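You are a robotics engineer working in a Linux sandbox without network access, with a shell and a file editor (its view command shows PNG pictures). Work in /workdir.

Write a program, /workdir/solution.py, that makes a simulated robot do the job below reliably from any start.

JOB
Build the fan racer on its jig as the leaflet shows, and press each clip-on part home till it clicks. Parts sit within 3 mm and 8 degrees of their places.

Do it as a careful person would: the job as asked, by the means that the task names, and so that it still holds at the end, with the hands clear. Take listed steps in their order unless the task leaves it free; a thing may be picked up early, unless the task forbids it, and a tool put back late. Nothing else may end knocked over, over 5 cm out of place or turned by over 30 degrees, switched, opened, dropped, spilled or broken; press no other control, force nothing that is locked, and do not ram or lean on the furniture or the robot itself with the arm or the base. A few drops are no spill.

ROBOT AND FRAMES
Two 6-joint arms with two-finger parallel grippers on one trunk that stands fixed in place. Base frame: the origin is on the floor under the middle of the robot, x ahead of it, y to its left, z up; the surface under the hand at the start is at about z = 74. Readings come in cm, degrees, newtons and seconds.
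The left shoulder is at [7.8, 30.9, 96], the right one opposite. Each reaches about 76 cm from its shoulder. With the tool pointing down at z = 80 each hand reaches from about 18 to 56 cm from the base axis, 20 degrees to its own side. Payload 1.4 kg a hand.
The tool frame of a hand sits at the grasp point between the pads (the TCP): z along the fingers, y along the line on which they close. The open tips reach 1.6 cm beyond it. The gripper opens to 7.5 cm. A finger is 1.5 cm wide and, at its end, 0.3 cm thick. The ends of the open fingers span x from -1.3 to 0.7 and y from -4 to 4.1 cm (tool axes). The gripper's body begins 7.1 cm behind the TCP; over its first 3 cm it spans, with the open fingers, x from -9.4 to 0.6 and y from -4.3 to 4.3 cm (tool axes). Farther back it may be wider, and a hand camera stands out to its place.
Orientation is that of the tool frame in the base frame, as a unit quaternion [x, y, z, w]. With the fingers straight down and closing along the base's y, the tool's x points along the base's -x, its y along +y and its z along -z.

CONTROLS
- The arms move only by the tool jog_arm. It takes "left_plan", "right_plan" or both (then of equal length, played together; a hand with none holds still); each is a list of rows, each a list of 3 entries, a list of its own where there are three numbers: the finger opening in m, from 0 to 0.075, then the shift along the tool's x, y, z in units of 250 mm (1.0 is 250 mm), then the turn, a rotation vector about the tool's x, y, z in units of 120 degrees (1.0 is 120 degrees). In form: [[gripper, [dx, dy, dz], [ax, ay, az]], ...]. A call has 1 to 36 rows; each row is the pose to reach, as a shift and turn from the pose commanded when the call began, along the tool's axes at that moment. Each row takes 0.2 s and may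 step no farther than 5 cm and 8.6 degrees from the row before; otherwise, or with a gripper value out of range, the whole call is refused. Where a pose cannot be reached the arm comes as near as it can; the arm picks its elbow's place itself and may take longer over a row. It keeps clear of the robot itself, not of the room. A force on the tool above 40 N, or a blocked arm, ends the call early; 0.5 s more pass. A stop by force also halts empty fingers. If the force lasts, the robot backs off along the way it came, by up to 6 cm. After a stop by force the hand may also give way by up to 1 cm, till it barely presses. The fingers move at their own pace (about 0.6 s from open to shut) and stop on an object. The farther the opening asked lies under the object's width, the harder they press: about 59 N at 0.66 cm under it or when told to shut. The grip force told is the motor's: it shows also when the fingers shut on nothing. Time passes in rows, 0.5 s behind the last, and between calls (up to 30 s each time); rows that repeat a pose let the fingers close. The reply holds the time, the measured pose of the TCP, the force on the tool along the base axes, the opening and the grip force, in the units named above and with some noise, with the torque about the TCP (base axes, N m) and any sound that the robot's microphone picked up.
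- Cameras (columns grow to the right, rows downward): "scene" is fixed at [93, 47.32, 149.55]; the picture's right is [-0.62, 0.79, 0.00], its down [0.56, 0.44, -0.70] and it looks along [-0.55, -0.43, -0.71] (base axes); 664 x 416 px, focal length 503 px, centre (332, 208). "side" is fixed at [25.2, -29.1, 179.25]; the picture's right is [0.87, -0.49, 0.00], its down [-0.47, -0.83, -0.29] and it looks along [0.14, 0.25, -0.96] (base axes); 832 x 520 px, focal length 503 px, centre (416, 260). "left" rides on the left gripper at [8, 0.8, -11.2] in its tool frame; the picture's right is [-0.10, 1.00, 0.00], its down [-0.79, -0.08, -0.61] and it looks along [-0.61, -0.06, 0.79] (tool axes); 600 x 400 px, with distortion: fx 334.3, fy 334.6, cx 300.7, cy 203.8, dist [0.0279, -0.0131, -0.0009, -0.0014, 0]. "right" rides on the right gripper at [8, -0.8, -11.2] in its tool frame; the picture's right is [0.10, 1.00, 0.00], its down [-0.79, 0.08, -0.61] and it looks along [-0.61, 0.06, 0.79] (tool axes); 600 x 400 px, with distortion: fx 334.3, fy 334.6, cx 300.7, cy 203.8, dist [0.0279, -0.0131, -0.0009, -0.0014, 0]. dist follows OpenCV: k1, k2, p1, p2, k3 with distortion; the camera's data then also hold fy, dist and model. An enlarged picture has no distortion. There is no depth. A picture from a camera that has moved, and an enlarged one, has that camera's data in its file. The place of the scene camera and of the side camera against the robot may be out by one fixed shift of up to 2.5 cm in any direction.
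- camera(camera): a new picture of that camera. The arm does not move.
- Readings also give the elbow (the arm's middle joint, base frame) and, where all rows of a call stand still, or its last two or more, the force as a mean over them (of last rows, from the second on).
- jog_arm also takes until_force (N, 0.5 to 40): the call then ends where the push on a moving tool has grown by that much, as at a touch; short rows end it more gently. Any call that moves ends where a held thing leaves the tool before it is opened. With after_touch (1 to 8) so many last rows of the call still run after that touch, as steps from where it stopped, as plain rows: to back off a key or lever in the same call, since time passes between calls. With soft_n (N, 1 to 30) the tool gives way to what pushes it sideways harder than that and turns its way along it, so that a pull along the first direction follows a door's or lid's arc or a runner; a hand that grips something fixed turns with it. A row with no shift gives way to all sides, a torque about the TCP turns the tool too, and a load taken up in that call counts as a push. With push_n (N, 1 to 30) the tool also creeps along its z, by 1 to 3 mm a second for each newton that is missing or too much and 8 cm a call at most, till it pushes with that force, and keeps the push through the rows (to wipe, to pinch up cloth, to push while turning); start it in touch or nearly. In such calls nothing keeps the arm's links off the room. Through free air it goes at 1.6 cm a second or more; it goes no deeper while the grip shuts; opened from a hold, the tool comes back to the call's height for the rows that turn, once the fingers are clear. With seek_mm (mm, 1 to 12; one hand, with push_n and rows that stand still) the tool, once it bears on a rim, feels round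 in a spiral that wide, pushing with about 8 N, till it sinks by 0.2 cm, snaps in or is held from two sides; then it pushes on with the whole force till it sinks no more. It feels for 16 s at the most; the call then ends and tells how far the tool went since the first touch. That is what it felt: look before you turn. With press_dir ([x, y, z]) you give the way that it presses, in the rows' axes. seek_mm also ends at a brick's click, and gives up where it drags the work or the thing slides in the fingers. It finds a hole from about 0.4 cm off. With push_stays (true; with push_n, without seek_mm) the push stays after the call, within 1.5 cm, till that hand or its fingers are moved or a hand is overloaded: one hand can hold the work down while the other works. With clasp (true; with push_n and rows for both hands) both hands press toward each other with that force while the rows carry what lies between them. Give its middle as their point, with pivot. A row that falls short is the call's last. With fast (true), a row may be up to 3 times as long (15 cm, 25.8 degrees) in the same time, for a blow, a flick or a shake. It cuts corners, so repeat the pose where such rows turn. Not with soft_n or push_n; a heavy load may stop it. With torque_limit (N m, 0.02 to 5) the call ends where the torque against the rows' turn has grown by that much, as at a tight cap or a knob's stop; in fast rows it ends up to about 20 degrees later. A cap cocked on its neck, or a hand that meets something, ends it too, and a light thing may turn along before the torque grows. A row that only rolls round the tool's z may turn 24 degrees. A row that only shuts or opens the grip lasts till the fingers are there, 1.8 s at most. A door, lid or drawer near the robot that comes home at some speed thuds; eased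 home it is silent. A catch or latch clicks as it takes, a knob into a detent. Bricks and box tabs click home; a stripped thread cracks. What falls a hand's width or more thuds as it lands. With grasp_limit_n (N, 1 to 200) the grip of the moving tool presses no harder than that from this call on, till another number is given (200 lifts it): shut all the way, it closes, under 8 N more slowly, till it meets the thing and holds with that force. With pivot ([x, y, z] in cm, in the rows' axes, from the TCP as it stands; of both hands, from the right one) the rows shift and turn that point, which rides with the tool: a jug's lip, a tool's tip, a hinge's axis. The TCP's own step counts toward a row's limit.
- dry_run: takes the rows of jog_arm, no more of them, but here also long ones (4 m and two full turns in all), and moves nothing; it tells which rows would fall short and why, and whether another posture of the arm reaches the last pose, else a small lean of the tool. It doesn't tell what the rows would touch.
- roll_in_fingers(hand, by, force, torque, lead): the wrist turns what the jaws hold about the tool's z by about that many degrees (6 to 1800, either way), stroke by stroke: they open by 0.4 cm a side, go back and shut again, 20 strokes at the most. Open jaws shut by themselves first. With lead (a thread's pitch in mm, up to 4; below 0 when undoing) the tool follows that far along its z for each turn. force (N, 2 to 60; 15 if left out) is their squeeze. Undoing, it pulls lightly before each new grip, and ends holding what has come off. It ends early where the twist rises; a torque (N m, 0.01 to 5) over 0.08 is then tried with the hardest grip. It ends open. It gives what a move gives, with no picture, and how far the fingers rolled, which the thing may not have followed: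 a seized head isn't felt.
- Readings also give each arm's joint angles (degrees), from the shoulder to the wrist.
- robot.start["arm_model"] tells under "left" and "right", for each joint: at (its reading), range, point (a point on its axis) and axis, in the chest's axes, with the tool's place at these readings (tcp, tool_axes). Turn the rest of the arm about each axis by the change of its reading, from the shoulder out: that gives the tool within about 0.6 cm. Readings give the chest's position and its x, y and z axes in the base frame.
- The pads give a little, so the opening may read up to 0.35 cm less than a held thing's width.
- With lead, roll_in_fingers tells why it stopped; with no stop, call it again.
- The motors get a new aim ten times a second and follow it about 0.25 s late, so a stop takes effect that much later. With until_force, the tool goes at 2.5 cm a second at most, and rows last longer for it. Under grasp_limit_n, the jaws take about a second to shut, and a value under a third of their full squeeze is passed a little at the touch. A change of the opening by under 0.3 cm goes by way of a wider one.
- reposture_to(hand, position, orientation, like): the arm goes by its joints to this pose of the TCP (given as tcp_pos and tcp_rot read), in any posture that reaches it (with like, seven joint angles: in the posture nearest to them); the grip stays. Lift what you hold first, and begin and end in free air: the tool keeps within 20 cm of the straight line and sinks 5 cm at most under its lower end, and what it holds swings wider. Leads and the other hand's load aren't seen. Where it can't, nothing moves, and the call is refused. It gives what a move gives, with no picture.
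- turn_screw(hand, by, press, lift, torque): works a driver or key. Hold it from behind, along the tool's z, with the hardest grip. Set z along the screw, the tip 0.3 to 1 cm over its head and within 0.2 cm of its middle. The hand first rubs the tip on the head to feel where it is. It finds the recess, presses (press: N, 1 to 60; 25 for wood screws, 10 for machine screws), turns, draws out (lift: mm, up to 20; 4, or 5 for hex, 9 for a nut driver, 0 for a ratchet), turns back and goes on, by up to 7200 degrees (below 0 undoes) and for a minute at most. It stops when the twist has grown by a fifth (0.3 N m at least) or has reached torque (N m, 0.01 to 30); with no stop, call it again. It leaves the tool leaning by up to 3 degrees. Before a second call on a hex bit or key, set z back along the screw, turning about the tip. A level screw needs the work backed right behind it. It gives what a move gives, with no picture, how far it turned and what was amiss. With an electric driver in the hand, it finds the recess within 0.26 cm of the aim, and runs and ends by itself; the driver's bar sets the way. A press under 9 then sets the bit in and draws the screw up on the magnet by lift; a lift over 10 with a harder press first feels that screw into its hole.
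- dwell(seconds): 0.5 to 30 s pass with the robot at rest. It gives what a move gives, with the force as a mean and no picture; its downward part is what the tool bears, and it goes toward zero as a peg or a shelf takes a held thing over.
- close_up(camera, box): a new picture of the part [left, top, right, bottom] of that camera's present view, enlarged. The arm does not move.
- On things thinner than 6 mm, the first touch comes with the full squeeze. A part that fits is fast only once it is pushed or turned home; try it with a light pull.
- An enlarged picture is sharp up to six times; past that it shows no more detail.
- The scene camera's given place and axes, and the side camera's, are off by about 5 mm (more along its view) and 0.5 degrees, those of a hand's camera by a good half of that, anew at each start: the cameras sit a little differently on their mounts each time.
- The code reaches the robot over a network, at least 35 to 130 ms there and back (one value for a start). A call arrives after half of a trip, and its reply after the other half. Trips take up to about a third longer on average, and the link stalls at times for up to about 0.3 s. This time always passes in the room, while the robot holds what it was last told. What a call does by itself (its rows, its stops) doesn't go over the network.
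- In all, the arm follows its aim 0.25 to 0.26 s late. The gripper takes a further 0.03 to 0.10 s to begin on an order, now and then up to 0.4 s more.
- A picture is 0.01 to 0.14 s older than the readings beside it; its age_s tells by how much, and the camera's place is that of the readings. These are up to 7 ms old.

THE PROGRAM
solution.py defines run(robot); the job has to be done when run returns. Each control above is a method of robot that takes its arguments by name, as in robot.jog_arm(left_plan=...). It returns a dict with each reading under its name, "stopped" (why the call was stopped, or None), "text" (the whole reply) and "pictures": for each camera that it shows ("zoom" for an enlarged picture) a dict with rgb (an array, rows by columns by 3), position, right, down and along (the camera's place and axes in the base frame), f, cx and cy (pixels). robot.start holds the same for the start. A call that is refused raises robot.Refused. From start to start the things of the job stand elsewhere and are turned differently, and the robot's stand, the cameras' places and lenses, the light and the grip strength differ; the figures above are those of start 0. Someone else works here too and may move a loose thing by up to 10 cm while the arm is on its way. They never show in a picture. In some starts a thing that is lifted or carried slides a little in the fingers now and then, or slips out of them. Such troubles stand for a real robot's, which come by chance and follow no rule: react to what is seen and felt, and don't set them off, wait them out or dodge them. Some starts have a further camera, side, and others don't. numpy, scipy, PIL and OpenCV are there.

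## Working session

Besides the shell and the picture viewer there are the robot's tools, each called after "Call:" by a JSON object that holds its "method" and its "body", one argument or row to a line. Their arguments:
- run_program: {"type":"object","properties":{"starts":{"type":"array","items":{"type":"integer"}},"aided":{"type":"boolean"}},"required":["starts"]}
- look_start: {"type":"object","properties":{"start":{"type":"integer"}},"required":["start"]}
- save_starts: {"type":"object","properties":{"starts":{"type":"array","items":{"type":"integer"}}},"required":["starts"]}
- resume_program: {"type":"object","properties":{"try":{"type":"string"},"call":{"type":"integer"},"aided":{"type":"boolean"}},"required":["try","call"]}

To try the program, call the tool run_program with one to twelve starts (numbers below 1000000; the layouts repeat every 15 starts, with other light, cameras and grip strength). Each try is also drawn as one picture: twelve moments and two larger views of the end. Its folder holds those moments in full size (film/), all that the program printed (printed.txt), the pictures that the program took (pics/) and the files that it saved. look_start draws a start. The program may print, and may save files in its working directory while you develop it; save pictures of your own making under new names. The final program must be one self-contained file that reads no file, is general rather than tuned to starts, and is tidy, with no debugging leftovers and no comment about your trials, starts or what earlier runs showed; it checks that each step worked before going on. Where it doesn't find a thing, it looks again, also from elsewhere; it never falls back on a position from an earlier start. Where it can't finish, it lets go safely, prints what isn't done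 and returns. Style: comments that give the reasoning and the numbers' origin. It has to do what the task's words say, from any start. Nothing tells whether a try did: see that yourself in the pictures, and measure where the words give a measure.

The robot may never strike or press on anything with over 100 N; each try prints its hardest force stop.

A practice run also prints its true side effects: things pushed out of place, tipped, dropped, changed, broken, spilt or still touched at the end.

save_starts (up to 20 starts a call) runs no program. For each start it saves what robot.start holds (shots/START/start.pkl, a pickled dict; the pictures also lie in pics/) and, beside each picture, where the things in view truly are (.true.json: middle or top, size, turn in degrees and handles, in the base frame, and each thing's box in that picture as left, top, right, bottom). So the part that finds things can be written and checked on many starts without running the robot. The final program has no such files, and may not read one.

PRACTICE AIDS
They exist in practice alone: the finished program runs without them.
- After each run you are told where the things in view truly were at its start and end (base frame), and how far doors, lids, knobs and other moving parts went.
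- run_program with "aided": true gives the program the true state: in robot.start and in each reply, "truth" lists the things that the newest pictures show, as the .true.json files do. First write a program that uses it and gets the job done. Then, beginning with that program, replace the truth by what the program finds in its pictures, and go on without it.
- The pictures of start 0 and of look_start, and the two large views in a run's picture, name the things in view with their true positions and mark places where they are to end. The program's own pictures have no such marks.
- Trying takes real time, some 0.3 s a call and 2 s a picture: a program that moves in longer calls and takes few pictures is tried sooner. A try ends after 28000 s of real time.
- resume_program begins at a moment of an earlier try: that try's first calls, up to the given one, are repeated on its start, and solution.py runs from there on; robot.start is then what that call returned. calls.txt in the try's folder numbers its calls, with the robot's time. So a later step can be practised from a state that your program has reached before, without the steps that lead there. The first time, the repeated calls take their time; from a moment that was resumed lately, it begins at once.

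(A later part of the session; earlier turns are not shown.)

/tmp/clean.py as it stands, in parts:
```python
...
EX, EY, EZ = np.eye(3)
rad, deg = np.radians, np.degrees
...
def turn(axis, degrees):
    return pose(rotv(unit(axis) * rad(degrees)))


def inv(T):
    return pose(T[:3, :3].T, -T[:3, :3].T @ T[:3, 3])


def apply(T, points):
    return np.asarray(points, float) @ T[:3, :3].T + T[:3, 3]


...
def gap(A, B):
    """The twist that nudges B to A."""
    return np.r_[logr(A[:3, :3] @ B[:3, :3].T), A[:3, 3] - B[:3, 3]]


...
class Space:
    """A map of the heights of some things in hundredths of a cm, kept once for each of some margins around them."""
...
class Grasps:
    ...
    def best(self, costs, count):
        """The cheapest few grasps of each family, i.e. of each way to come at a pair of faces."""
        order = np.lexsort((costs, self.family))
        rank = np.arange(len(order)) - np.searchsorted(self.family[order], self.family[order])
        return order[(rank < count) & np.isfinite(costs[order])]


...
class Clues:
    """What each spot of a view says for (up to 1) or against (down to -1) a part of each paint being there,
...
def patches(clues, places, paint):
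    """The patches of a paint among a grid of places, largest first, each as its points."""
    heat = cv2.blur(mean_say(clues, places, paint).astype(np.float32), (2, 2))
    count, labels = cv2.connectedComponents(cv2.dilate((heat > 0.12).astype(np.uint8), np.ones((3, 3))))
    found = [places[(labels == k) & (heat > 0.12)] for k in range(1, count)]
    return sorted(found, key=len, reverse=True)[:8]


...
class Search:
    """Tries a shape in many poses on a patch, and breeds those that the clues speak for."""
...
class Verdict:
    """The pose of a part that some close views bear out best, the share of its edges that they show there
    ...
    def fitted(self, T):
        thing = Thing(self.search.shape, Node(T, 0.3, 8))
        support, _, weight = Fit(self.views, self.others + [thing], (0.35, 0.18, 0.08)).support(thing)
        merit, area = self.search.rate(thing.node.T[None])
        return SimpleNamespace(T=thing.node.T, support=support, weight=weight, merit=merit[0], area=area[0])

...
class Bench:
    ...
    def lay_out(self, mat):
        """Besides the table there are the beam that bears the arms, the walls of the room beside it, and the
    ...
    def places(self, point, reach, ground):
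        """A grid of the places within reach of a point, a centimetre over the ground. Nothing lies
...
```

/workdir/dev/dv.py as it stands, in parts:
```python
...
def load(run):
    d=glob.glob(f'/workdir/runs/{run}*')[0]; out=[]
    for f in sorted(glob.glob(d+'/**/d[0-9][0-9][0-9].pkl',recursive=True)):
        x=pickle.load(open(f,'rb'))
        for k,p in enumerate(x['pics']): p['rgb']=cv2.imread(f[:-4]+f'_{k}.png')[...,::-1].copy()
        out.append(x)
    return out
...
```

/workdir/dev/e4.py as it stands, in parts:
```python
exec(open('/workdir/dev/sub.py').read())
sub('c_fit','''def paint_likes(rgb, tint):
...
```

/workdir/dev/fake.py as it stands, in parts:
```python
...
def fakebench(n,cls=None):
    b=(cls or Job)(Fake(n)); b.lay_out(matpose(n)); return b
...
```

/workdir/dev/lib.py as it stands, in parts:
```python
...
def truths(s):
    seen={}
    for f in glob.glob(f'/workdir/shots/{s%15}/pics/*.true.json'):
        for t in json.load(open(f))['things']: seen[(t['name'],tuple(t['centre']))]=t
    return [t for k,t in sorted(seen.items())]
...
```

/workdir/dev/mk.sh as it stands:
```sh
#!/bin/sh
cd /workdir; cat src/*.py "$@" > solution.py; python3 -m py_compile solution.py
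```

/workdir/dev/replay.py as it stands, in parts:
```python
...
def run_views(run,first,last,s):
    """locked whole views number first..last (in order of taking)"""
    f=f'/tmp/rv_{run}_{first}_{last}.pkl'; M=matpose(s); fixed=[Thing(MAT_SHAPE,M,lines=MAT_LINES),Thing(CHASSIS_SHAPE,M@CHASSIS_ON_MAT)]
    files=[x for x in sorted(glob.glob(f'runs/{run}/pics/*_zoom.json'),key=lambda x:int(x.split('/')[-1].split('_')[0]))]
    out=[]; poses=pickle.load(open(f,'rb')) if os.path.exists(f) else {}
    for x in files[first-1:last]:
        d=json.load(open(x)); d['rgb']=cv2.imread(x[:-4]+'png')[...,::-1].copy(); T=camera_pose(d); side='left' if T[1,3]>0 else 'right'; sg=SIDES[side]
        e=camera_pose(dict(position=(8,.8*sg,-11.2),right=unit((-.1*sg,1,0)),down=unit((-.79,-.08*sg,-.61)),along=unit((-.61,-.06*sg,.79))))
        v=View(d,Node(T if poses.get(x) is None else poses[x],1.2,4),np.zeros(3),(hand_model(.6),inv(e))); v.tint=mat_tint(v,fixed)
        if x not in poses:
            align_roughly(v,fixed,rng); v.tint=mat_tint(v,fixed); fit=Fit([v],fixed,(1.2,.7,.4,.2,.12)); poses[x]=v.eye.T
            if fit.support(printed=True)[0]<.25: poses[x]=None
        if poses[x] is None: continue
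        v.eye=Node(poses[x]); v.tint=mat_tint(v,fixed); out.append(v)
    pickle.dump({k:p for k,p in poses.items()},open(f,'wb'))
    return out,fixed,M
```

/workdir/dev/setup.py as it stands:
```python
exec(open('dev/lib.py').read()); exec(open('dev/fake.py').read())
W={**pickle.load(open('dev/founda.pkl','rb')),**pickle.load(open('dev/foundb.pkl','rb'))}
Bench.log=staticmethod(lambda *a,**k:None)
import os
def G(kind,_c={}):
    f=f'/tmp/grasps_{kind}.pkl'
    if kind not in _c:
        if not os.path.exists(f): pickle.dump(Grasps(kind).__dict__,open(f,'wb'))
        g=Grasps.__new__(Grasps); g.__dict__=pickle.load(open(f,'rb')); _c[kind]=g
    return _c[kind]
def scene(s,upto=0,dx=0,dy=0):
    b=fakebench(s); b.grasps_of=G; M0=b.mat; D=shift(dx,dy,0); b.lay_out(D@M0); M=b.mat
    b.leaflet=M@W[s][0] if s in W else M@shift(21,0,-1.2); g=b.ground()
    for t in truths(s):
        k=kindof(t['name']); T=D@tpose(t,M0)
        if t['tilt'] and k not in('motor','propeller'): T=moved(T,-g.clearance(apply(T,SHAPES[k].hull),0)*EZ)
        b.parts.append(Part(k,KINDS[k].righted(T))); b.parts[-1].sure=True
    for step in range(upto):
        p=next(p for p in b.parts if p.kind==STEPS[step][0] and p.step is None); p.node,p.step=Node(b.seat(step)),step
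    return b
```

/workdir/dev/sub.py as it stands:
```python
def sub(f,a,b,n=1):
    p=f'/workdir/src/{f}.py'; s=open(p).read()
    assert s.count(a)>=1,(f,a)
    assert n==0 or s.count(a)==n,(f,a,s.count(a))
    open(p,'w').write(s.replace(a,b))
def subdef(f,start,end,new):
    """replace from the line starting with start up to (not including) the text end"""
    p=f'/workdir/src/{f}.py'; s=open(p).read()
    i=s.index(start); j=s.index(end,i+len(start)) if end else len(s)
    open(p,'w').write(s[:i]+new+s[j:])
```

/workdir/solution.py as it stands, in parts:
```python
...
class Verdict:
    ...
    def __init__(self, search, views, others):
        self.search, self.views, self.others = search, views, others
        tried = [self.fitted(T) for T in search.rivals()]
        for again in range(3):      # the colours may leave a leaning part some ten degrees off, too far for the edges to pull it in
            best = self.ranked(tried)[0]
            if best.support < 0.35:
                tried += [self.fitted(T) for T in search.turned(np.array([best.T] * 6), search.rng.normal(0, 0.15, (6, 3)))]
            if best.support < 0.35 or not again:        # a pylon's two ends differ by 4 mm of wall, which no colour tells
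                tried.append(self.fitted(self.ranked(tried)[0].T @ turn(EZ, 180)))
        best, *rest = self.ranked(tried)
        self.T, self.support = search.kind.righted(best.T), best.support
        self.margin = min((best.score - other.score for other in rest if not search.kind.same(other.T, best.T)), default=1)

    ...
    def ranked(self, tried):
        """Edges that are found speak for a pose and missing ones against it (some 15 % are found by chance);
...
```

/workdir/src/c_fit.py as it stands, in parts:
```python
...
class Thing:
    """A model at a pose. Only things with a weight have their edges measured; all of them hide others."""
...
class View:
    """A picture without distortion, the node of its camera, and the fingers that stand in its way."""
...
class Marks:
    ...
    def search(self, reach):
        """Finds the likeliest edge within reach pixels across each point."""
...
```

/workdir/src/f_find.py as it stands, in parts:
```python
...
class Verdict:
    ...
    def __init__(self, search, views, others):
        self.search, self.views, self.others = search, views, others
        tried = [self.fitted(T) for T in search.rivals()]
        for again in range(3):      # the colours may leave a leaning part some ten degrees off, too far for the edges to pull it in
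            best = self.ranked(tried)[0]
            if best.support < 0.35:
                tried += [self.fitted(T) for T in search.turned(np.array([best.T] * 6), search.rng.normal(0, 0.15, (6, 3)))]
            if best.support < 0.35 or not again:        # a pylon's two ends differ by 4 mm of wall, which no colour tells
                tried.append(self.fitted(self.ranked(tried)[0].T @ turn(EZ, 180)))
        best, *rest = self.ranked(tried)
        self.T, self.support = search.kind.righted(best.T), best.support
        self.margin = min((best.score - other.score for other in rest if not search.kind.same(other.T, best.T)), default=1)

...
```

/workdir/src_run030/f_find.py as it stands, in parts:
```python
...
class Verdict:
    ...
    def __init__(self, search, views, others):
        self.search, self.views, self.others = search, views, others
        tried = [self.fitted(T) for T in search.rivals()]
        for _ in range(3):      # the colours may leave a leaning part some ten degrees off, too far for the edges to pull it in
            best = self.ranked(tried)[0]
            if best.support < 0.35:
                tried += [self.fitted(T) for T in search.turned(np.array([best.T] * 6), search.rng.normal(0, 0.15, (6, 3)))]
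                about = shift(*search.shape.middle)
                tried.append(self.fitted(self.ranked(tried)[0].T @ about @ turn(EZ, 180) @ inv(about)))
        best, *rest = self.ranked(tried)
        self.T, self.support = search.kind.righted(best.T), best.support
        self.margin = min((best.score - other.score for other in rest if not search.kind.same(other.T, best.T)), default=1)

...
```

```bash
cd /workdir && grep -l "Verdict(" dev/t*.py; cat > dev/t65.py <<'EOF'
exec(open('dev/replay.py').read())
import re
for run,s in (('031_start1',1),('031_start14',14)):
    line=[l for l in open(f'runs/{run}/log.txt') if 'inspect pylon' in l][0]; print(line.strip())
    n=int(line.split()[-1]); at=np.array(re.search(r'\[(.*)\]',line).group(1).split(),float)
    files=sorted(glob.glob(f'runs/{run}/pics/*_zoom.json'),key=lambda x:int(x.split('/')[-1].split('_')[0]))
    ds=[json.load(open(x)) for x in files[:n+6]]
    close=[k for k,d in enumerate(ds) if d['f']>600][:2]; print(close,[round(ds[k]['f']) for k in close])
    vs=[run_views(run,k,k,s) for k in close]; fixed,M=vs[0][1:]; views=[v[0][0] for v in vs]; cl=[]
    for k,v in zip(close,views):
        d=ds[k]; d['rgb']=cv2.imread(files[k][:-4]+'png')[...,::-1].copy(); cl.append(View(d,v.eye,v.tint,v.hand))
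    ground=Space([(t.shape,t.node.T) for t in fixed]); c=apply(M,at)
    b=fakebench(s); b.lay_out(M); clues=[Clues(v,fixed) for v in views]
    for seed in range(3):
        r=np.random.default_rng(seed)
        se=max((Search('pylon',clues,p,ground,r) for p in patches(clues,b.places(c,5.5,ground),ORANGE)),key=lambda x:x.merit)
        t=time.time(); v=Verdict(se,cl,[Thing(t.shape,t.node.T,0) for t in fixed])
        print('%.2f %.2f yaw %.0f %.1fs'%(v.support,v.margin,deg(np.arctan2(v.T[1,0],v.T[0,0])),time.time()-t),[(t['yaw'],t['tilt']) for t in truths(s) if 'pylon' in t['name']])
EOF
python3 dev/t65.py
```

```text
inspect pylon 2 views sup 0.48 margin 0.31 at [ -0.3 -38.9   1.4] tilt 20 23
[22, 24] [760, 756]Traceback (most recent call last):
  File "/workdir/dev/t65.py", line 9, in <module>
    vs=[run_views(run,k,k,s) for k in close]; fixed,M=vs[0][1:]; views=[v[0][0] for v in vs]; cl=[]
                                                                        ~~~~^^^
IndexError: list index out of range
```

```bash
cd /workdir && sed -i "s/v=View(d,Node(T if poses.get(x) is None else poses\[x\],1.2,4)/v=View(d,Node(T if poses.get(x) is None else poses[x],1.5,5)/; s/<.25: poses/<.15: poses/" dev/replay.py && rm -f /tmp/rv_031* && sed -i "s/vs=\[run_views(run,k,k,s) for k in close\];/vs=[run_views(run,k,k,s) for k in close]; print([len(v[0]) for v in vs])\n    if not all(v[0] for v in vs): continue\n    pass;/" dev/t65.py && python3 dev/t65.py
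```

```text
inspect pylon 2 views sup 0.48 margin 0.31 at [ -0.3 -38.9   1.4] tilt 20 23
[22, 24] [760, 756]
[0, 1]
inspect pylon 2 views sup 0.48 margin 0.14 at [ 13.9 -39.3   1.3] tilt 23 22
[21, 23] [764, 760]
[0, 1]
```

```bash
cd /workdir && sed -i "s/    if not all(v\[0\] for v in vs): continue/    close,vs=close[1:],vs[1:]/" dev/t65.py && python3 dev/t65.py
```

```text
inspect pylon 2 views sup 0.48 margin 0.31 at [ -0.3 -38.9   1.4] tilt 20 23
[22, 24] [760, 756]
[0, 1]
0.18 0.02 yaw 126 0.6s [(49.0, 20)]
0.29 0.01 yaw 39 0.6s [(49.0, 20)]
0.56 0.19 yaw 54 0.2s [(49.0, 20)]
inspect pylon 2 views sup 0.48 margin 0.14 at [ 13.9 -39.3   1.3] tilt 23 22
[21, 23] [764, 760]
[0, 1]
0.54 0.16 yaw -114 0.2s [(65.0, 23)]
0.62 0.09 yaw 66 0.3s [(65.0, 23)]
0.62 0.14 yaw 66 0.2s [(65.0, 23)]
```

```bash
cd /workdir && cat >> dev/t65.py <<'EOF'
        if s==14 or seed==2:
            se.rng=np.random.default_rng(0); T=v.T
            for name,X in (('self',T),('twin',T@turn(EZ,180))):
                for rep in range(3):
                    f=v.fitted(X); X=f.T; print('    ',name,'sup %.2f w %.1f merit %.2f'%(f.support,f.weight,f.merit/f.area),np.round(gap(inv(T if name=='self' else T@turn(EZ,180))@X,np.eye(4))*[57,57,57,1,1,1],2),'tilt %.0f'%deg(np.arccos(X[2,2])))
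EOF
python3 dev/t65.py
```

```text
inspect pylon 2 views sup 0.48 margin 0.31 at [ -0.3 -38.9   1.4] tilt 20 23
[22, 24] [760, 756]
[0, 1]
0.18 0.02 yaw 126 0.6s [(49.0, 20)]
0.29 0.01 yaw 39 0.6s [(49.0, 20)]
0.56 0.19 yaw 54 0.2s [(49.0, 20)]
     self sup 0.60 w 49.7 merit 0.44 [ 1.24 -0.11 -0.03  0.    0.05  0.02] tilt 22
     self sup 0.59 w 49.8 merit 0.44 [ 1.24 -0.11 -0.03  0.    0.05  0.02] tilt 22
     self sup 0.59 w 49.8 merit 0.44 [ 1.24 -0.11 -0.03  0.    0.05  0.02] tilt 22
     twin sup 0.52 w 50.2 merit 0.44 [-1.2   0.17 -0.01 -0.01 -0.05  0.02] tilt 22
     twin sup 0.52 w 50.2 merit 0.44 [-1.21  0.18 -0.01 -0.01 -0.05  0.02] tilt 22
     twin sup 0.53 w 50.2 merit 0.44 [-1.21  0.18 -0.   -0.01 -0.05  0.02] tilt 22
inspect pylon 2 views sup 0.48 margin 0.14 at [ 13.9 -39.3   1.3] tilt 23 22
[21, 23] [764, 760]
[0, 1]
0.54 0.16 yaw -114 0.2s [(65.0, 23)]
     self sup 0.55 w 49.3 merit 0.44 [-0.05  0.01 -0.06  0.    0.   -0.  ] tilt 24
     self sup 0.55 w 49.3 merit 0.44 [-0.05  0.01 -0.06  0.    0.   -0.  ] tilt 24
     self sup 0.55 w 49.3 merit 0.44 [-0.05  0.01 -0.06  0.    0.   -0.01] tilt 24
     twin sup 0.62 w 50.3 merit 0.45 [ 0.09 -0.02 -0.15 -0.01 -0.01 -0.02] tilt 24
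     twin sup 0.62 w 50.3 merit 0.45 [ 0.08 -0.02 -0.15 -0.01 -0.01 -0.02] tilt 24
     twin sup 0.62 w 50.3 merit 0.45 [ 0.08 -0.02 -0.15 -0.01 -0.01 -0.02] tilt 24
0.62 0.09 yaw 66 0.3s [(65.0, 23)]
     self sup 0.62 w 50.3 merit 0.45 [-0.    0.01 -0.01 -0.   -0.   -0.  ] tilt 24
     self sup 0.62 w 50.3 merit 0.45 [ 0.    0.01 -0.01 -0.   -0.   -0.  ] tilt 24
     self sup 0.62 w 50.3 merit 0.45 [-0.    0.01 -0.01 -0.   -0.   -0.  ] tilt 24
     twin sup 0.55 w 49.3 merit 0.44 [ 0.04 -0.02  0.08 -0.01 -0.01  0.01] tilt 24
     twin sup 0.55 w 49.3 merit 0.44 [ 0.04 -0.02  0.08 -0.01 -0.01  0.01] tilt 24
     twin sup 0.55 w 49.3 merit 0.44 [ 0.04 -0.02  0.08 -0.01 -0.01  0.01] tilt 24
0.62 0.14 yaw 66 0.2s [(65.0, 23)]
     self sup 0.62 w 50.3 merit 0.45 [-0. -0.  0. -0. -0. -0.] tilt 24
     self sup 0.62 w 50.3 merit 0.45 [ 0. -0. -0. -0. -0. -0.] tilt 24
     self sup 0.62 w 50.3 merit 0.45 [ 0.  0.  0. -0. -0. -0.] tilt 24
     twin sup 0.55 w 49.3 merit 0.44 [ 0.03 -0.01  0.09 -0.01 -0.01  0.01] tilt 24
     twin sup 0.55 w 49.3 merit 0.44 [ 0.03 -0.01  0.09 -0.01 -0.01  0.01] tilt 24
     twin sup 0.55 w 49.3 merit 0.44 [ 0.04 -0.01  0.09 -0.01 -0.01  0.01] tilt 24
```

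```bash
cd /workdir && cat > /tmp/e.py <<'EOF'
exec(open('/workdir/dev/sub.py').read())
sub('f_find','for again in range(3):      # the colours','for _ in range(3):      # the colours')
sub('f_find','''            if best.support < 0.35 or not again:        # a pylon's two ends differ by 4 mm of wall, which no colour tells
''','''            for _ in range(2):      # the pylon's two ends differ by only 4 mm of wall, so each way round needs as good a start
''')
EOF
python3 /tmp/e.py; sed -i 's/range(3):$/range(8):/; s/        if s==14 or seed==2:/        if 0:/' dev/t65.py; python3 dev/t65.py
```

```text
inspect pylon 2 views sup 0.48 margin 0.31 at [ -0.3 -38.9   1.4] tilt 20 23
[22, 24] [760, 756]
[0, 1]
0.18 0.02 yaw 126 0.8s [(49.0, 20)]
0.29 0.01 yaw 39 0.7s [(49.0, 20)]
0.56 0.01 yaw 54 0.3s [(49.0, 20)]
0.18 0.03 yaw 125 0.7s [(49.0, 20)]
0.18 0.03 yaw 125 0.7s [(49.0, 20)]
0.18 0.03 yaw 125 0.7s [(49.0, 20)]
0.18 0.02 yaw 125 0.8s [(49.0, 20)]
0.18 0.01 yaw 130 0.7s [(49.0, 20)]
inspect pylon 2 views sup 0.48 margin 0.14 at [ 13.9 -39.3   1.3] tilt 23 22
[21, 23] [764, 760]
[0, 1]
0.62 0.09 yaw 66 0.3s [(65.0, 23)]
0.62 0.09 yaw 66 0.4s [(65.0, 23)]
0.62 0.08 yaw 66 0.3s [(65.0, 23)]
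0.62 0.09 yaw 66 0.3s [(65.0, 23)]
0.62 0.08 yaw 66 0.5s [(65.0, 23)]
0.62 0.09 yaw 66 0.3s [(65.0, 23)]
0.55 0.00 yaw 67 0.3s [(65.0, 23)]
0.62 0.08 yaw 66 0.4s [(65.0, 23)]
```

```bash
cd /workdir && cat > /tmp/e.py <<'EOF'
exec(open('/workdir/dev/sub.py').read())
sub('f_find','''            for _ in range(2):      # the pylon's two''','''            for spin in (0, 180, 180):      # the pylon's two''')
sub('f_find','self.ranked(tried)[0].T @ turn(EZ, 180)))','self.ranked(tried)[0].T @ turn(EZ, spin)))')
EOF
python3 /tmp/e.py; python3 dev/t65.py; dev/mk.sh dev/dbg.py; rm -rf src_run032; cp -r src src_run032; tail -3 solution.py
```

```text
inspect pylon 2 views sup 0.48 margin 0.31 at [ -0.3 -38.9   1.4] tilt 20 23
[22, 24] [760, 756]
[0, 1]
0.18 0.04 yaw 127 0.8s [(49.0, 20)]
0.29 0.01 yaw 39 0.7s [(49.0, 20)]
0.60 0.07 yaw 54 0.4s [(49.0, 20)]
0.18 0.03 yaw 127 0.8s [(49.0, 20)]
0.18 0.03 yaw 125 0.8s [(49.0, 20)]
0.18 0.03 yaw 125 0.8s [(49.0, 20)]
0.18 0.02 yaw 127 0.9s [(49.0, 20)]
0.18 0.03 yaw 127 0.8s [(49.0, 20)]
inspect pylon 2 views sup 0.48 margin 0.14 at [ 13.9 -39.3   1.3] tilt 23 22
[21, 23] [764, 760]
[0, 1]
0.62 0.09 yaw 66 0.4s [(65.0, 23)]
0.62 0.09 yaw 66 0.6s [(65.0, 23)]
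0.62 0.08 yaw 66 0.4s [(65.0, 23)]
0.62 0.09 yaw 66 0.4s [(65.0, 23)]
0.62 0.08 yaw 66 0.5s [(65.0, 23)]
0.62 0.09 yaw 66 0.4s [(65.0, 23)]
0.62 0.08 yaw 66 0.4s [(65.0, 23)]
0.62 0.08 yaw 66 0.4s [(65.0, 23)]
def _acc(self,part,step):
    r=_accept(self,part,step); truth(self,*((part.kind[:5],) if not 10<step<14 else ('pylon','motor','clamp','prop'))); return r
Job.accept=_acc
```

Call:
{"method": "run_program", "body": {
  "starts": [62,63,64,65,66,67,68,69,70,71]
}}

```text
start 62: the program ran to its end; ended at 1532 s after 1173 calls; force stops 0; side effects: none; picture: runs/032_start62/film.png
truly, at the start (base frame, cm): racer wheel set middle [38.0, 40.0, 76.6], turned 179.0 degrees; racer wheel set middle [53.2, 38.2, 76.6], turned 127.0 degrees; racer battery middle [31.7, -19.3, 76.0], turned -121.0 degrees; racer motor middle [55.5, -30.8, 76.6], turned -180.0 degrees; axle keeper middle [38.8, 30.0, 75.9], turned -76.0 degrees; axle keeper middle [43.8, 32.2, 75.9], turned 29.0 degrees; bumper middle [27.5, 15.9, 75.0], turned -10.0 degrees; marker lamp middle [44.3, 37.9, 74.9], turned -167.0 degrees; marker lamp middle [31.1, 8.9, 76.1], turned -170.0 degrees; battery strap middle [43.1, 5.4, 76.3], turned 155.0 degrees; power jumper middle [57.8, -4.3, 76.2], turned 67.0 degrees; motor pylon middle [58.9, 3.6, 77.2], turned 97.0 degrees; motor clamp middle [32.4, -1.4, 76.7], turned 43.0 degrees; pink propeller middle [46.2, -30.0, 76.7], turned -90.0 degrees; fan guard middle [45.0, -22.0, 79.4], turned -90.0 degrees; tail fin middle [60.1, -34.3, 78.9], turned -92.0 degrees
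truly, at the end (base frame, cm): racer wheel set middle [49.9, 9.0, 77.2], turned 90.0 degrees; racer wheel set middle [49.9, -2.0, 77.2], turned 90.0 degrees; racer battery middle [50.0, 4.5, 77.4], turned -90.0 degrees; racer motor middle [50.2, -6.0, 81.0], turned 180.0 degrees; axle keeper middle [50.0, 9.0, 77.4], turned -90.0 degrees; axle keeper middle [50.0, -2.0, 77.4], turned 89.0 degrees; bumper middle [50.0, 12.4, 77.6], turned 89.0 degrees; marker lamp middle [48.1, 12.4, 78.8], turned 150.0 degrees; marker lamp middle [51.9, 12.4, 78.8], turned -26.0 degrees; battery strap middle [50.0, 4.5, 77.7], turned 89.0 degrees; power jumper middle [50.0, 0.7, 77.6], turned 90.0 degrees; motor pylon middle [50.0, -5.6, 78.6], turned -90.0 degrees; motor clamp middle [50.0, -5.6, 81.3], turned 90.0 degrees; pink propeller middle [50.2, -8.6, 80.5], turned 180.0 degrees; fan guard middle [50.0, -10.0, 80.8], turned -90.0 degrees; tail fin middle [50.0, -12.5, 80.3], turned -90.0 degrees
The fan racer is built.

start 63: the program ran to its end; ended at 2225 s after 1710 calls; force stops 0; side effects: none; picture: runs/032_start63/film.png
truly, at the start (base frame, cm): racer wheel set middle [41.0, 39.3, 76.6], turned 176.0 degrees; racer wheel set middle [50.6, 15.8, 77.1], turned -167.0 degrees; racer battery middle [40.2, -0.4, 76.0], turned -173.0 degrees; racer motor middle [65.5, -30.8, 76.6], turned -180.0 degrees; axle keeper middle [43.4, 29.1, 75.9], turned -5.0 degrees; axle keeper middle [51.8, 1.4, 75.9], turned 11.0 degrees; bumper middle [55.7, 38.5, 75.5], turned 90.0 degrees; marker lamp middle [38.0, 31.1, 74.9], turned -95.0 degrees; marker lamp middle [66.1, 35.1, 76.1], turned -70.0 degrees; battery strap middle [40.3, -7.6, 75.8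], turned 77.0 degrees; power jumper middle [69.9, 2.3, 76.2], turned 150.0 degrees; motor pylon middle [60.5, -16.7, 77.2], turned 5.0 degrees; motor clamp middle [38.8, -19.6, 76.1], turned 102.0 degrees; pink propeller middle [56.2, -30.0, 76.7], turned -90.0 degrees; fan guard middle [55.0, -22.0, 79.4], turned -90.0 degrees; tail fin middle [46.1, -12.1, 78.9], turned -11.0 degrees
truly, at the end (base frame, cm): racer wheel set middle [59.9, 9.0, 77.2], turned 90.0 degrees; racer wheel set middle [59.8, -2.1, 77.2], turned 90.0 degrees; racer battery middle [59.9, 4.5, 77.4], turned -90.0 degrees; racer motor middle [60.0, -6.0, 81.0], turned 174.0 degrees; axle keeper middle [60.0, 9.0, 77.4], turned -90.0 degrees; axle keeper middle [60.0, -2.0, 77.4], turned -90.0 degrees; bumper middle [60.0, 12.4, 77.6], turned 89.0 degrees; marker lamp middle [61.9, 12.3, 78.8], turned -130.0 degrees; marker lamp middle [58.1, 12.4, 78.8], turned -90.0 degrees; battery strap middle [60.0, 4.5, 77.7], turned 90.0 degrees; power jumper middle [60.0, 0.7, 77.6], turned 90.0 degrees; motor pylon middle [60.0, -5.6, 78.6], turned -90.0 degrees; motor clamp middle [60.0, -5.6, 81.3], turned 91.0 degrees; pink propeller middle [60.1, -8.6, 80.5], turned 180.0 degrees; fan guard middle [60.0, -10.0, 80.8], turned -91.0 degrees; tail fin middle [60.0, -12.5, 80.3], turned -90.0 degrees
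The fan racer is built.

start 64: the program ran to its end; ended at 1570 s after 1252 calls; force stops 0; side effects: none; picture: runs/032_start64/film.png
truly, at the start (base frame, cm): racer wheel set middle [43.9, 26.7, 76.6], turned 30.0 degrees; racer wheel set middle [57.7, 16.1, 77.1], turned -128.0 degrees; racer battery middle [37.0, -11.7, 76.0], turned -65.0 degrees; racer motor middle [55.5, -40.8, 76.6], turned -180.0 degrees; axle keeper middle [31.4, -11.7, 75.9], turned -159.0 degrees; axle keeper middle [39.5, 11.4, 75.9], turned 167.0 degrees; bumper middle [39.2, -1.0, 76.2], turned 96.0 degrees; marker lamp middle [55.7, 3.3, 76.1], turned -154.0 degrees; marker lamp middle [56.6, 29.3, 74.9], turned 19.0 degrees; battery strap middle [41.3, 5.3, 76.3], turned 29.0 degrees; power jumper middle [35.5, -49.8, 74.7], turned 152.0 degrees; motor pylon middle [59.1, -18.0, 77.2], turned -156.0 degrees; motor clamp middle [32.6, -26.9, 76.7], turned -57.0 degrees; pink propeller middle [46.2, -40.0, 76.7], turned -90.0 degrees; fan guard middle [45.0, -32.0, 79.4], turned -90.0 degrees; tail fin middle [32.8, -42.2, 78.9], turned -44.0 degrees
truly, at the end (base frame, cm): racer wheel set middle [49.9, -12.0, 77.2], turned 89.0 degrees; racer wheel set middle [49.9, -1.0, 77.2], turned -90.0 degrees; racer battery middle [50.0, -5.5, 77.4], turned -91.0 degrees; racer motor middle [49.8, -16.1, 81.0], turned 172.0 degrees; axle keeper middle [50.0, -1.0, 77.4], turned 89.0 degrees; axle keeper middle [50.0, -12.0, 77.4], turned 91.0 degrees; bumper middle [50.1, 2.4, 77.6], turned 90.0 degrees; marker lamp middle [48.2, 2.4, 78.8], turned -178.0 degrees; marker lamp middle [52.0, 2.4, 78.8], turned -6.0 degrees; battery strap middle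 [50.0, -5.5, 77.7], turned 90.0 degrees; power jumper middle [50.0, -9.3, 77.6], turned -90.0 degrees; motor pylon middle [50.0, -15.6, 78.6], turned -90.0 degrees; motor clamp middle [50.0, -15.6, 81.3], turned 90.0 degrees; pink propeller middle [49.8, -18.7, 81.5], turned 0.0 degrees; fan guard middle [50.0, -20.0, 80.8], turned -90.0 degrees; tail fin middle [50.0, -22.5, 80.3], turned -90.0 degrees
The fan racer is built.

start 65: the program ran to its end; ended at 1675 s after 1273 calls; force stops 0; side effects: none; picture: runs/032_start65/film.png
truly, at the start (base frame, cm): racer wheel set middle [44.9, 8.7, 77.1], turned 37.0 degrees; racer wheel set middle [52.7, 41.1, 77.1], turned -98.0 degrees; racer battery middle [48.1, 20.0, 76.0], turned 106.0 degrees; racer motor middle [60.5, -25.8, 76.6], turned -180.0 degrees; axle keeper middle [32.8, 22.1, 75.3], turned 76.0 degrees; axle keeper middle [33.8, 15.7, 75.6], turned -138.0 degrees; bumper middle [37.3, 43.8, 75.6], turned 106.0 degrees; marker lamp middle [59.7, 14.9, 76.1], turned -97.0 degrees; marker lamp middle [48.6, -1.2, 76.1], turned -36.0 degrees; battery strap middle [44.6, -26.3, 76.3], turned 32.0 degrees; power jumper middle [63.1, -6.3, 76.2], turned -126.0 degrees; motor pylon middle [41.6, -16.9, 77.2], turned 132.0 degrees; motor clamp middle [37.5, -4.4, 76.7], turned -58.0 degrees; pink propeller middle [51.2, -25.0, 76.7], turned -90.0 degrees; fan guard middle [50.0, -17.0, 79.4], turned -90.0 degrees; tail fin middle [67.8, -21.8, 77.7], turned -140.0 degrees
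truly, at the end (base frame, cm): racer wheel set middle [54.8, 14.0, 77.2], turned 90.0 degrees; racer wheel set middle [54.9, 3.0, 77.2], turned -90.0 degrees; racer battery middle [55.0, 9.6, 77.4], turned -90.0 degrees; racer motor middle [55.0, -1.0, 81.0], turned 174.0 degrees; axle keeper middle [55.0, 3.0, 77.4], turned -89.0 degrees; axle keeper middle [55.0, 14.0, 77.4], turned -90.0 degrees; bumper middle [55.0, 17.4, 77.6], turned 90.0 degrees; marker lamp middle [56.9, 17.4, 78.8], turned 131.0 degrees; marker lamp middle [53.1, 17.4, 78.8], turned -157.0 degrees; battery strap middle [55.0, 9.5, 77.7], turned 90.0 degrees; power jumper middle [55.0, 5.7, 77.6], turned -90.0 degrees; motor pylon middle [55.0, -0.6, 78.6], turned -90.0 degrees; motor clamp middle [55.0, -0.6, 81.3], turned -90.0 degrees; pink propeller middle [55.2, -3.6, 80.5], turned -179.0 degrees; fan guard middle [55.0, -5.0, 80.8], turned -90.0 degrees; tail fin middle [55.0, -7.5, 80.3], turned -89.0 degrees
The fan racer is built.

start 66: the program ran to its end; ended at 1527 s after 1225 calls; force stops 0; side effects: none; picture: runs/032_start66/film.png
truly, at the start (base frame, cm): racer wheel set middle [35.6, 30.3, 75.9], turned 82.0 degrees; racer wheel set middle [37.9, 21.9, 77.1], turned 10.0 degrees; racer battery middle [28.5, -8.1, 75.7], turned 117.0 degrees; racer motor middle [55.5, -40.8, 76.6], turned -180.0 degrees; axle keeper middle [46.0, 8.9, 75.9], turned 112.0 degrees; axle keeper middle [44.4, 27.7, 75.6], turned -129.0 degrees; bumper middle [28.8, 17.2, 76.0], turned -95.0 degrees; marker lamp middle [30.9, -21.2, 76.1], turned -133.0 degrees; marker lamp middle [60.5, -9.3, 76.1], turned -23.0 degrees; battery strap middle [59.2, -24.2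, 76.3], turned 77.0 degrees; power jumper middle [30.1, -41.0, 76.2], turned 152.0 degrees; motor pylon middle [29.6, -33.9, 77.2], turned -149.0 degrees; motor clamp middle [43.4, -11.1, 76.7], turned 176.0 degrees; pink propeller middle [46.2, -40.0, 76.7], turned -90.0 degrees; fan guard middle [45.0, -32.0, 79.4], turned -90.0 degrees; tail fin middle [37.5, -9.0, 78.9], turned 133.0 degrees
truly, at the end (base frame, cm): racer wheel set middle [49.8, -12.0, 77.2], turned 90.0 degrees; racer wheel set middle [49.8, -1.0, 77.2], turned 90.0 degrees; racer battery middle [50.0, -5.5, 77.4], turned -90.0 degrees; racer motor middle [49.9, -16.0, 81.0], turned 170.0 degrees; axle keeper middle [50.0, -1.0, 77.4], turned 90.0 degrees; axle keeper middle [50.0, -12.0, 77.4], turned 89.0 degrees; bumper middle [50.0, 2.4, 77.6], turned -90.0 degrees; marker lamp middle [51.9, 2.4, 78.8], turned 163.0 degrees; marker lamp middle [48.1, 2.4, 78.8], turned -12.0 degrees; battery strap middle [50.0, -5.5, 77.7], turned 90.0 degrees; power jumper middle [50.0, -9.3, 77.6], turned -90.0 degrees; motor pylon middle [50.0, -15.6, 78.6], turned -90.0 degrees; motor clamp middle [50.0, -15.6, 81.3], turned -90.0 degrees; pink propeller middle [49.9, -18.6, 80.5], turned 178.0 degrees; fan guard middle [50.0, -20.0, 80.8], turned -90.0 degrees; tail fin middle [50.0, -22.5, 80.3], turned -90.0 degrees
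The fan racer is built.

start 67: the program ran to its end; ended at 2458 s after 1960 calls; force stops 0; side effects: none; picture: runs/032_start67/film.png
truly, at the start (base frame, cm): racer wheel set middle [50.3, 38.8, 76.6], turned 149.0 degrees; racer wheel set middle [65.0, 35.3, 76.6], turned 83.0 degrees; racer battery middle [36.6, 18.3, 76.0], turned 96.0 degrees; racer motor middle [60.5, -30.8, 76.6], turned -180.0 degrees; axle keeper middle [41.5, 15.4, 75.9], turned -117.0 degrees; axle keeper middle [50.9, 30.0, 75.9], turned -141.0 degrees; bumper middle [43.5, 29.1, 76.2], turned -146.0 degrees; marker lamp middle [57.5, 15.5, 76.1], turned 9.0 degrees; marker lamp middle [63.6, 26.6, 76.1], turned -70.0 degrees; battery strap middle [36.3, -1.1, 76.3], turned -67.0 degrees; power jumper middle [42.0, -39.2, 74.7], turned 164.0 degrees; motor pylon middle [48.3, 7.5, 77.2], turned 154.0 degrees; motor clamp middle [33.4, -33.3, 76.1], turned -104.0 degrees; pink propeller middle [51.2, -30.0, 76.7], turned -90.0 degrees; fan guard middle [50.0, -22.0, 79.4], turned -90.0 degrees; tail fin middle [48.0, -1.8, 78.9], turned -74.0 degrees
truly, at the end (base frame, cm): racer wheel set middle [55.2, 9.0, 77.2], turned 90.0 degrees; racer wheel set middle [55.1, -2.0, 77.2], turned 90.0 degrees; racer battery middle [55.0, 4.6, 77.4], turned -90.0 degrees; racer motor middle [55.0, -6.0, 81.0], turned 176.0 degrees; axle keeper middle [55.1, 9.0, 77.4], turned -91.0 degrees; axle keeper middle [55.0, -2.0, 77.4], turned 91.0 degrees; bumper middle [55.1, 12.4, 77.6], turned -90.0 degrees; marker lamp middle [53.2, 12.4, 78.8], turned 8.0 degrees; marker lamp middle [57.0, 12.4, 78.8], turned -99.0 degrees; battery strap middle [55.0,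 4.5, 77.7], turned -91.0 degrees; power jumper middle [55.0, 0.7, 77.6], turned -92.0 degrees; motor pylon middle [55.0, -5.6, 78.6], turned -89.0 degrees; motor clamp middle [55.0, -5.6, 81.3], turned 91.0 degrees; pink propeller middle [55.0, -8.6, 80.5], turned 176.0 degrees; fan guard middle [55.0, -10.0, 80.8], turned -91.0 degrees; tail fin middle [55.0, -12.5, 80.3], turned -90.0 degrees
The fan racer is built.

start 68: the program ran to its end; ended at 2904 s after 2402 calls; force stops 1, the hardest at 40 N; side effects: none; picture: runs/032_start68/film.png
truly, at the start (base frame, cm): racer wheel set middle [30.9, 32.5, 76.6], turned 95.0 degrees; racer wheel set middle [57.9, 10.5, 77.1], turned 110.0 degrees; racer battery middle [42.5, 9.1, 76.0], turned -21.0 degrees; racer motor middle [55.5, -30.8, 76.6], turned -180.0 degrees; axle keeper middle [39.2, 38.7, 75.4], turned -34.0 degrees; axle keeper middle [32.7, 14.5, 75.9], turned -39.0 degrees; bumper middle [47.3, 38.3, 75.5], turned -90.0 degrees; marker lamp middle [58.5, 17.3, 76.1], turned -177.0 degrees; marker lamp middle [40.1, 26.7, 76.1], turned 170.0 degrees; battery strap middle [35.1, -22.1, 76.3], turned -152.0 degrees; power jumper middle [41.4, -6.6, 76.2], turned 37.0 degrees; motor pylon middle [33.3, -36.0, 77.2], turned 36.0 degrees; motor clamp middle [40.2, -16.7, 76.7], turned 141.0 degrees; pink propeller middle [46.2, -30.0, 76.7], turned -90.0 degrees; fan guard middle [45.0, -22.0, 79.4], turned -90.0 degrees; tail fin middle [32.4, -9.9, 78.9], turned 49.0 degrees
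truly, at the end (base frame, cm): racer wheel set middle [50.0, -2.1, 77.2], turned 90.0 degrees; racer wheel set middle [50.1, 8.9, 77.2], turned -90.0 degrees; racer battery middle [50.0, 4.4, 77.4], turned -90.0 degrees; racer motor middle [55.5, -30.8, 76.6], turned -180.0 degrees; axle keeper middle [50.0, -2.0, 77.4], turned -89.0 degrees; axle keeper middle [50.0, 9.0, 77.4], turned -88.0 degrees; bumper middle [50.0, 12.4, 77.6], turned 91.0 degrees; marker lamp middle [48.1, 12.3, 78.8], turned 142.0 degrees; marker lamp middle [51.9, 12.4, 78.8], turned -113.0 degrees; battery strap middle [50.0, 4.5, 77.7], turned -90.0 degrees; power jumper middle [50.0, 0.7, 77.6], turned 92.0 degrees; motor pylon middle [50.0, -5.6, 78.6], turned -90.0 degrees; motor clamp middle [40.2, -16.7, 76.7], turned 141.0 degrees; pink propeller middle [46.2, -30.0, 76.7], turned -90.0 degrees; fan guard middle [45.0, -22.0, 79.4], turned -90.0 degrees; tail fin middle [32.5, -9.9, 78.9], turned 49.0 degrees
abort

start 69: the program ran to its end; ended at 1447 s after 1145 calls; force stops 0; side effects: none; picture: runs/032_start69/film.png
truly, at the start (base frame, cm): racer wheel set middle [58.3, 8.2, 77.1], turned -41.0 degrees; racer wheel set middle [47.3, 34.4, 76.6], turned 163.0 degrees; racer battery middle [34.9, -10.5, 76.0], turned -95.0 degrees; racer motor middle [55.5, -35.8, 76.6], turned -180.0 degrees; axle keeper middle [28.0, 31.4, 75.4], turned 146.0 degrees; axle keeper middle [59.4, -12.4, 75.9], turned 139.0 degrees; bumper middle [30.9, 10.9, 76.2], turned -34.0 degrees; marker lamp middle [53.0, 20.9, 76.1], turned -30.0 degrees; marker lamp middle [57.0, 29.2, 76.1], turned -81.0 degrees; battery strap middle [29.6, 2.6, 75.8], turned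 -117.0 degrees; power jumper middle [40.3, -32.3, 76.2], turned -130.0 degrees; motor pylon middle [58.7, -28.0, 77.2], turned -36.0 degrees; motor clamp middle [50.5, -20.2, 76.7], turned 89.0 degrees; pink propeller middle [46.2, -35.0, 76.7], turned -90.0 degrees; fan guard middle [45.0, -27.0, 79.4], turned -90.0 degrees; tail fin middle [30.9, -19.6, 78.9], turned -46.0 degrees
truly, at the end (base frame, cm): racer wheel set middle [49.8, -7.0, 77.2], turned -90.0 degrees; racer wheel set middle [49.8, 4.0, 77.2], turned 90.0 degrees; racer battery middle [50.0, -0.5, 77.4], turned -90.0 degrees; racer motor middle [50.1, -11.0, 81.0], turned 172.0 degrees; axle keeper middle [50.0, -7.0, 77.4], turned 90.0 degrees; axle keeper middle [50.0, 4.0, 77.4], turned 90.0 degrees; bumper middle [50.0, 7.4, 77.6], turned 90.0 degrees; marker lamp middle [51.9, 7.4, 78.8], turned -63.0 degrees; marker lamp middle [48.1, 7.4, 78.8], turned -108.0 degrees; battery strap middle [50.0, -0.5, 77.7], turned -90.0 degrees; power jumper middle [50.0, -4.3, 77.6], turned -90.0 degrees; motor pylon middle [50.0, -10.6, 78.6], turned -90.0 degrees; motor clamp middle [50.0, -10.6, 81.3], turned -90.0 degrees; pink propeller middle [50.1, -13.6, 81.5], turned -1.0 degrees; fan guard middle [50.0, -15.0, 80.8], turned -90.0 degrees; tail fin middle [50.1, -17.5, 80.3], turned -89.0 degrees
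The fan racer is built.

start 70: the program ran to its end; ended at 2138 s after 1677 calls; force stops 0; side effects: none; picture: runs/032_start70/film.png
truly, at the start (base frame, cm): racer wheel set middle [57.9, 39.3, 77.1], turned -171.0 degrees; racer wheel set middle [46.1, 44.8, 76.5], turned -151.0 degrees; racer battery middle [58.1, -13.7, 76.0], turned -100.0 degrees; racer motor middle [60.5, -25.8, 76.6], turned -180.0 degrees; axle keeper middle [44.6, 29.9, 75.9], turned 157.0 degrees; axle keeper middle [36.9, 2.7, 75.9], turned 153.0 degrees; bumper middle [52.2, 41.2, 76.2], turned 10.0 degrees; marker lamp middle [36.2, 15.5, 76.1], turned 112.0 degrees; marker lamp middle [64.2, 1.1, 76.1], turned 42.0 degrees; battery strap middle [32.4, 36.9, 74.8], turned -177.0 degrees; power jumper middle [32.9, -17.6, 74.7], turned -27.0 degrees; motor pylon middle [36.2, -10.9, 77.2], turned 32.0 degrees; motor clamp middle [64.8, 8.2, 76.7], turned 106.0 degrees; pink propeller middle [51.2, -25.0, 76.7], turned -90.0 degrees; fan guard middle [50.0, -17.0, 79.4], turned -90.0 degrees; tail fin middle [46.4, -33.8, 77.7], turned 162.0 degrees
truly, at the end (base frame, cm): racer wheel set middle [54.9, 3.0, 77.2], turned 90.0 degrees; racer wheel set middle [54.8, 14.0, 77.2], turned -90.0 degrees; racer battery middle [55.0, 9.5, 77.4], turned -90.0 degrees; racer motor middle [54.9, -1.0, 81.0], turned -1.0 degrees; axle keeper middle [55.0, 14.0, 77.4], turned 91.0 degrees; axle keeper middle [55.0, 3.0, 77.4], turned -90.0 degrees; bumper middle [55.0, 17.4, 77.6], turned -90.0 degrees; marker lamp middle [56.9, 17.4, 78.8], turned -35.0 degrees; marker lamp middle [53.1, 17.4, 78.8], turned 66.0 degrees; battery strap middle [55.0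, 9.5, 77.7], turned 90.0 degrees; power jumper middle [55.0, 5.7, 77.6], turned -90.0 degrees; motor pylon middle [55.0, -0.6, 78.6], turned -91.0 degrees; motor clamp middle [55.0, -0.6, 81.3], turned 89.0 degrees; pink propeller middle [55.4, -3.6, 80.9], turned 179.0 degrees; fan guard middle [55.0, -5.0, 80.8], turned -90.0 degrees; tail fin middle [55.1, -7.5, 80.3], turned -90.0 degrees
The fan racer is built.

start 71: the program ran to its end; ended at 2238 s after 1634 calls; force stops 0; side effects: none; picture: runs/032_start71/film.png
truly, at the start (base frame, cm): racer wheel set middle [69.2, 26.7, 76.6], turned 134.0 degrees; racer wheel set middle [49.8, 10.8, 77.1], turned 173.0 degrees; racer battery middle [46.9, 26.0, 76.0], turned 90.0 degrees; racer motor middle [65.5, -40.8, 76.6], turned -180.0 degrees; axle keeper middle [70.1, 7.0, 75.9], turned 174.0 degrees; axle keeper middle [40.9, 10.9, 75.9], turned 81.0 degrees; bumper middle [56.3, 25.9, 76.2], turned -128.0 degrees; marker lamp middle [54.1, -8.7, 76.1], turned 165.0 degrees; marker lamp middle [66.5, 8.1, 76.1], turned -79.0 degrees; battery strap middle [43.3, -11.9, 76.3], turned 176.0 degrees; power jumper middle [43.9, 0.4, 76.2], turned 3.0 degrees; motor pylon middle [40.9, -44.9, 77.2], turned 141.0 degrees; motor clamp middle [39.4, -21.9, 76.1], turned 51.0 degrees; pink propeller middle [56.2, -40.0, 76.7], turned -90.0 degrees; fan guard middle [55.0, -32.0, 79.4], turned -90.0 degrees; tail fin middle [49.0, -6.6, 78.9], turned 100.0 degrees
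truly, at the end (base frame, cm): racer wheel set middle [60.1, -12.0, 77.2], turned -90.0 degrees; racer wheel set middle [59.9, -1.0, 77.2], turned -90.0 degrees; racer battery middle [60.0, -5.5, 77.4], turned -90.0 degrees; racer motor middle [59.9, -16.0, 81.0], turned 174.0 degrees; axle keeper middle [60.0, -12.0, 77.4], turned 91.0 degrees; axle keeper middle [60.1, -1.0, 77.4], turned 90.0 degrees; bumper middle [60.1, 2.4, 77.6], turned -92.0 degrees; marker lamp middle [58.2, 2.4, 78.8], turned 138.0 degrees; marker lamp middle [62.0, 2.3, 78.8], turned -101.0 degrees; battery strap middle [60.1, -5.5, 77.7], turned 89.0 degrees; power jumper middle [60.0, -9.3, 77.6], turned -90.0 degrees; motor pylon middle [60.0, -15.6, 78.6], turned -90.0 degrees; motor clamp middle [60.0, -15.6, 81.3], turned 90.0 degrees; pink propeller middle [60.3, -18.6, 81.3], turned 180.0 degrees; fan guard middle [49.1, -31.3, 75.8], turned 114.0 degrees; tail fin middle [60.0, -22.5, 80.3], turned -90.0 degrees
Not fitted: guard
11 of 11 fitted clips are home. The last mishap: the fingers didn't shut on the guard as they should
```

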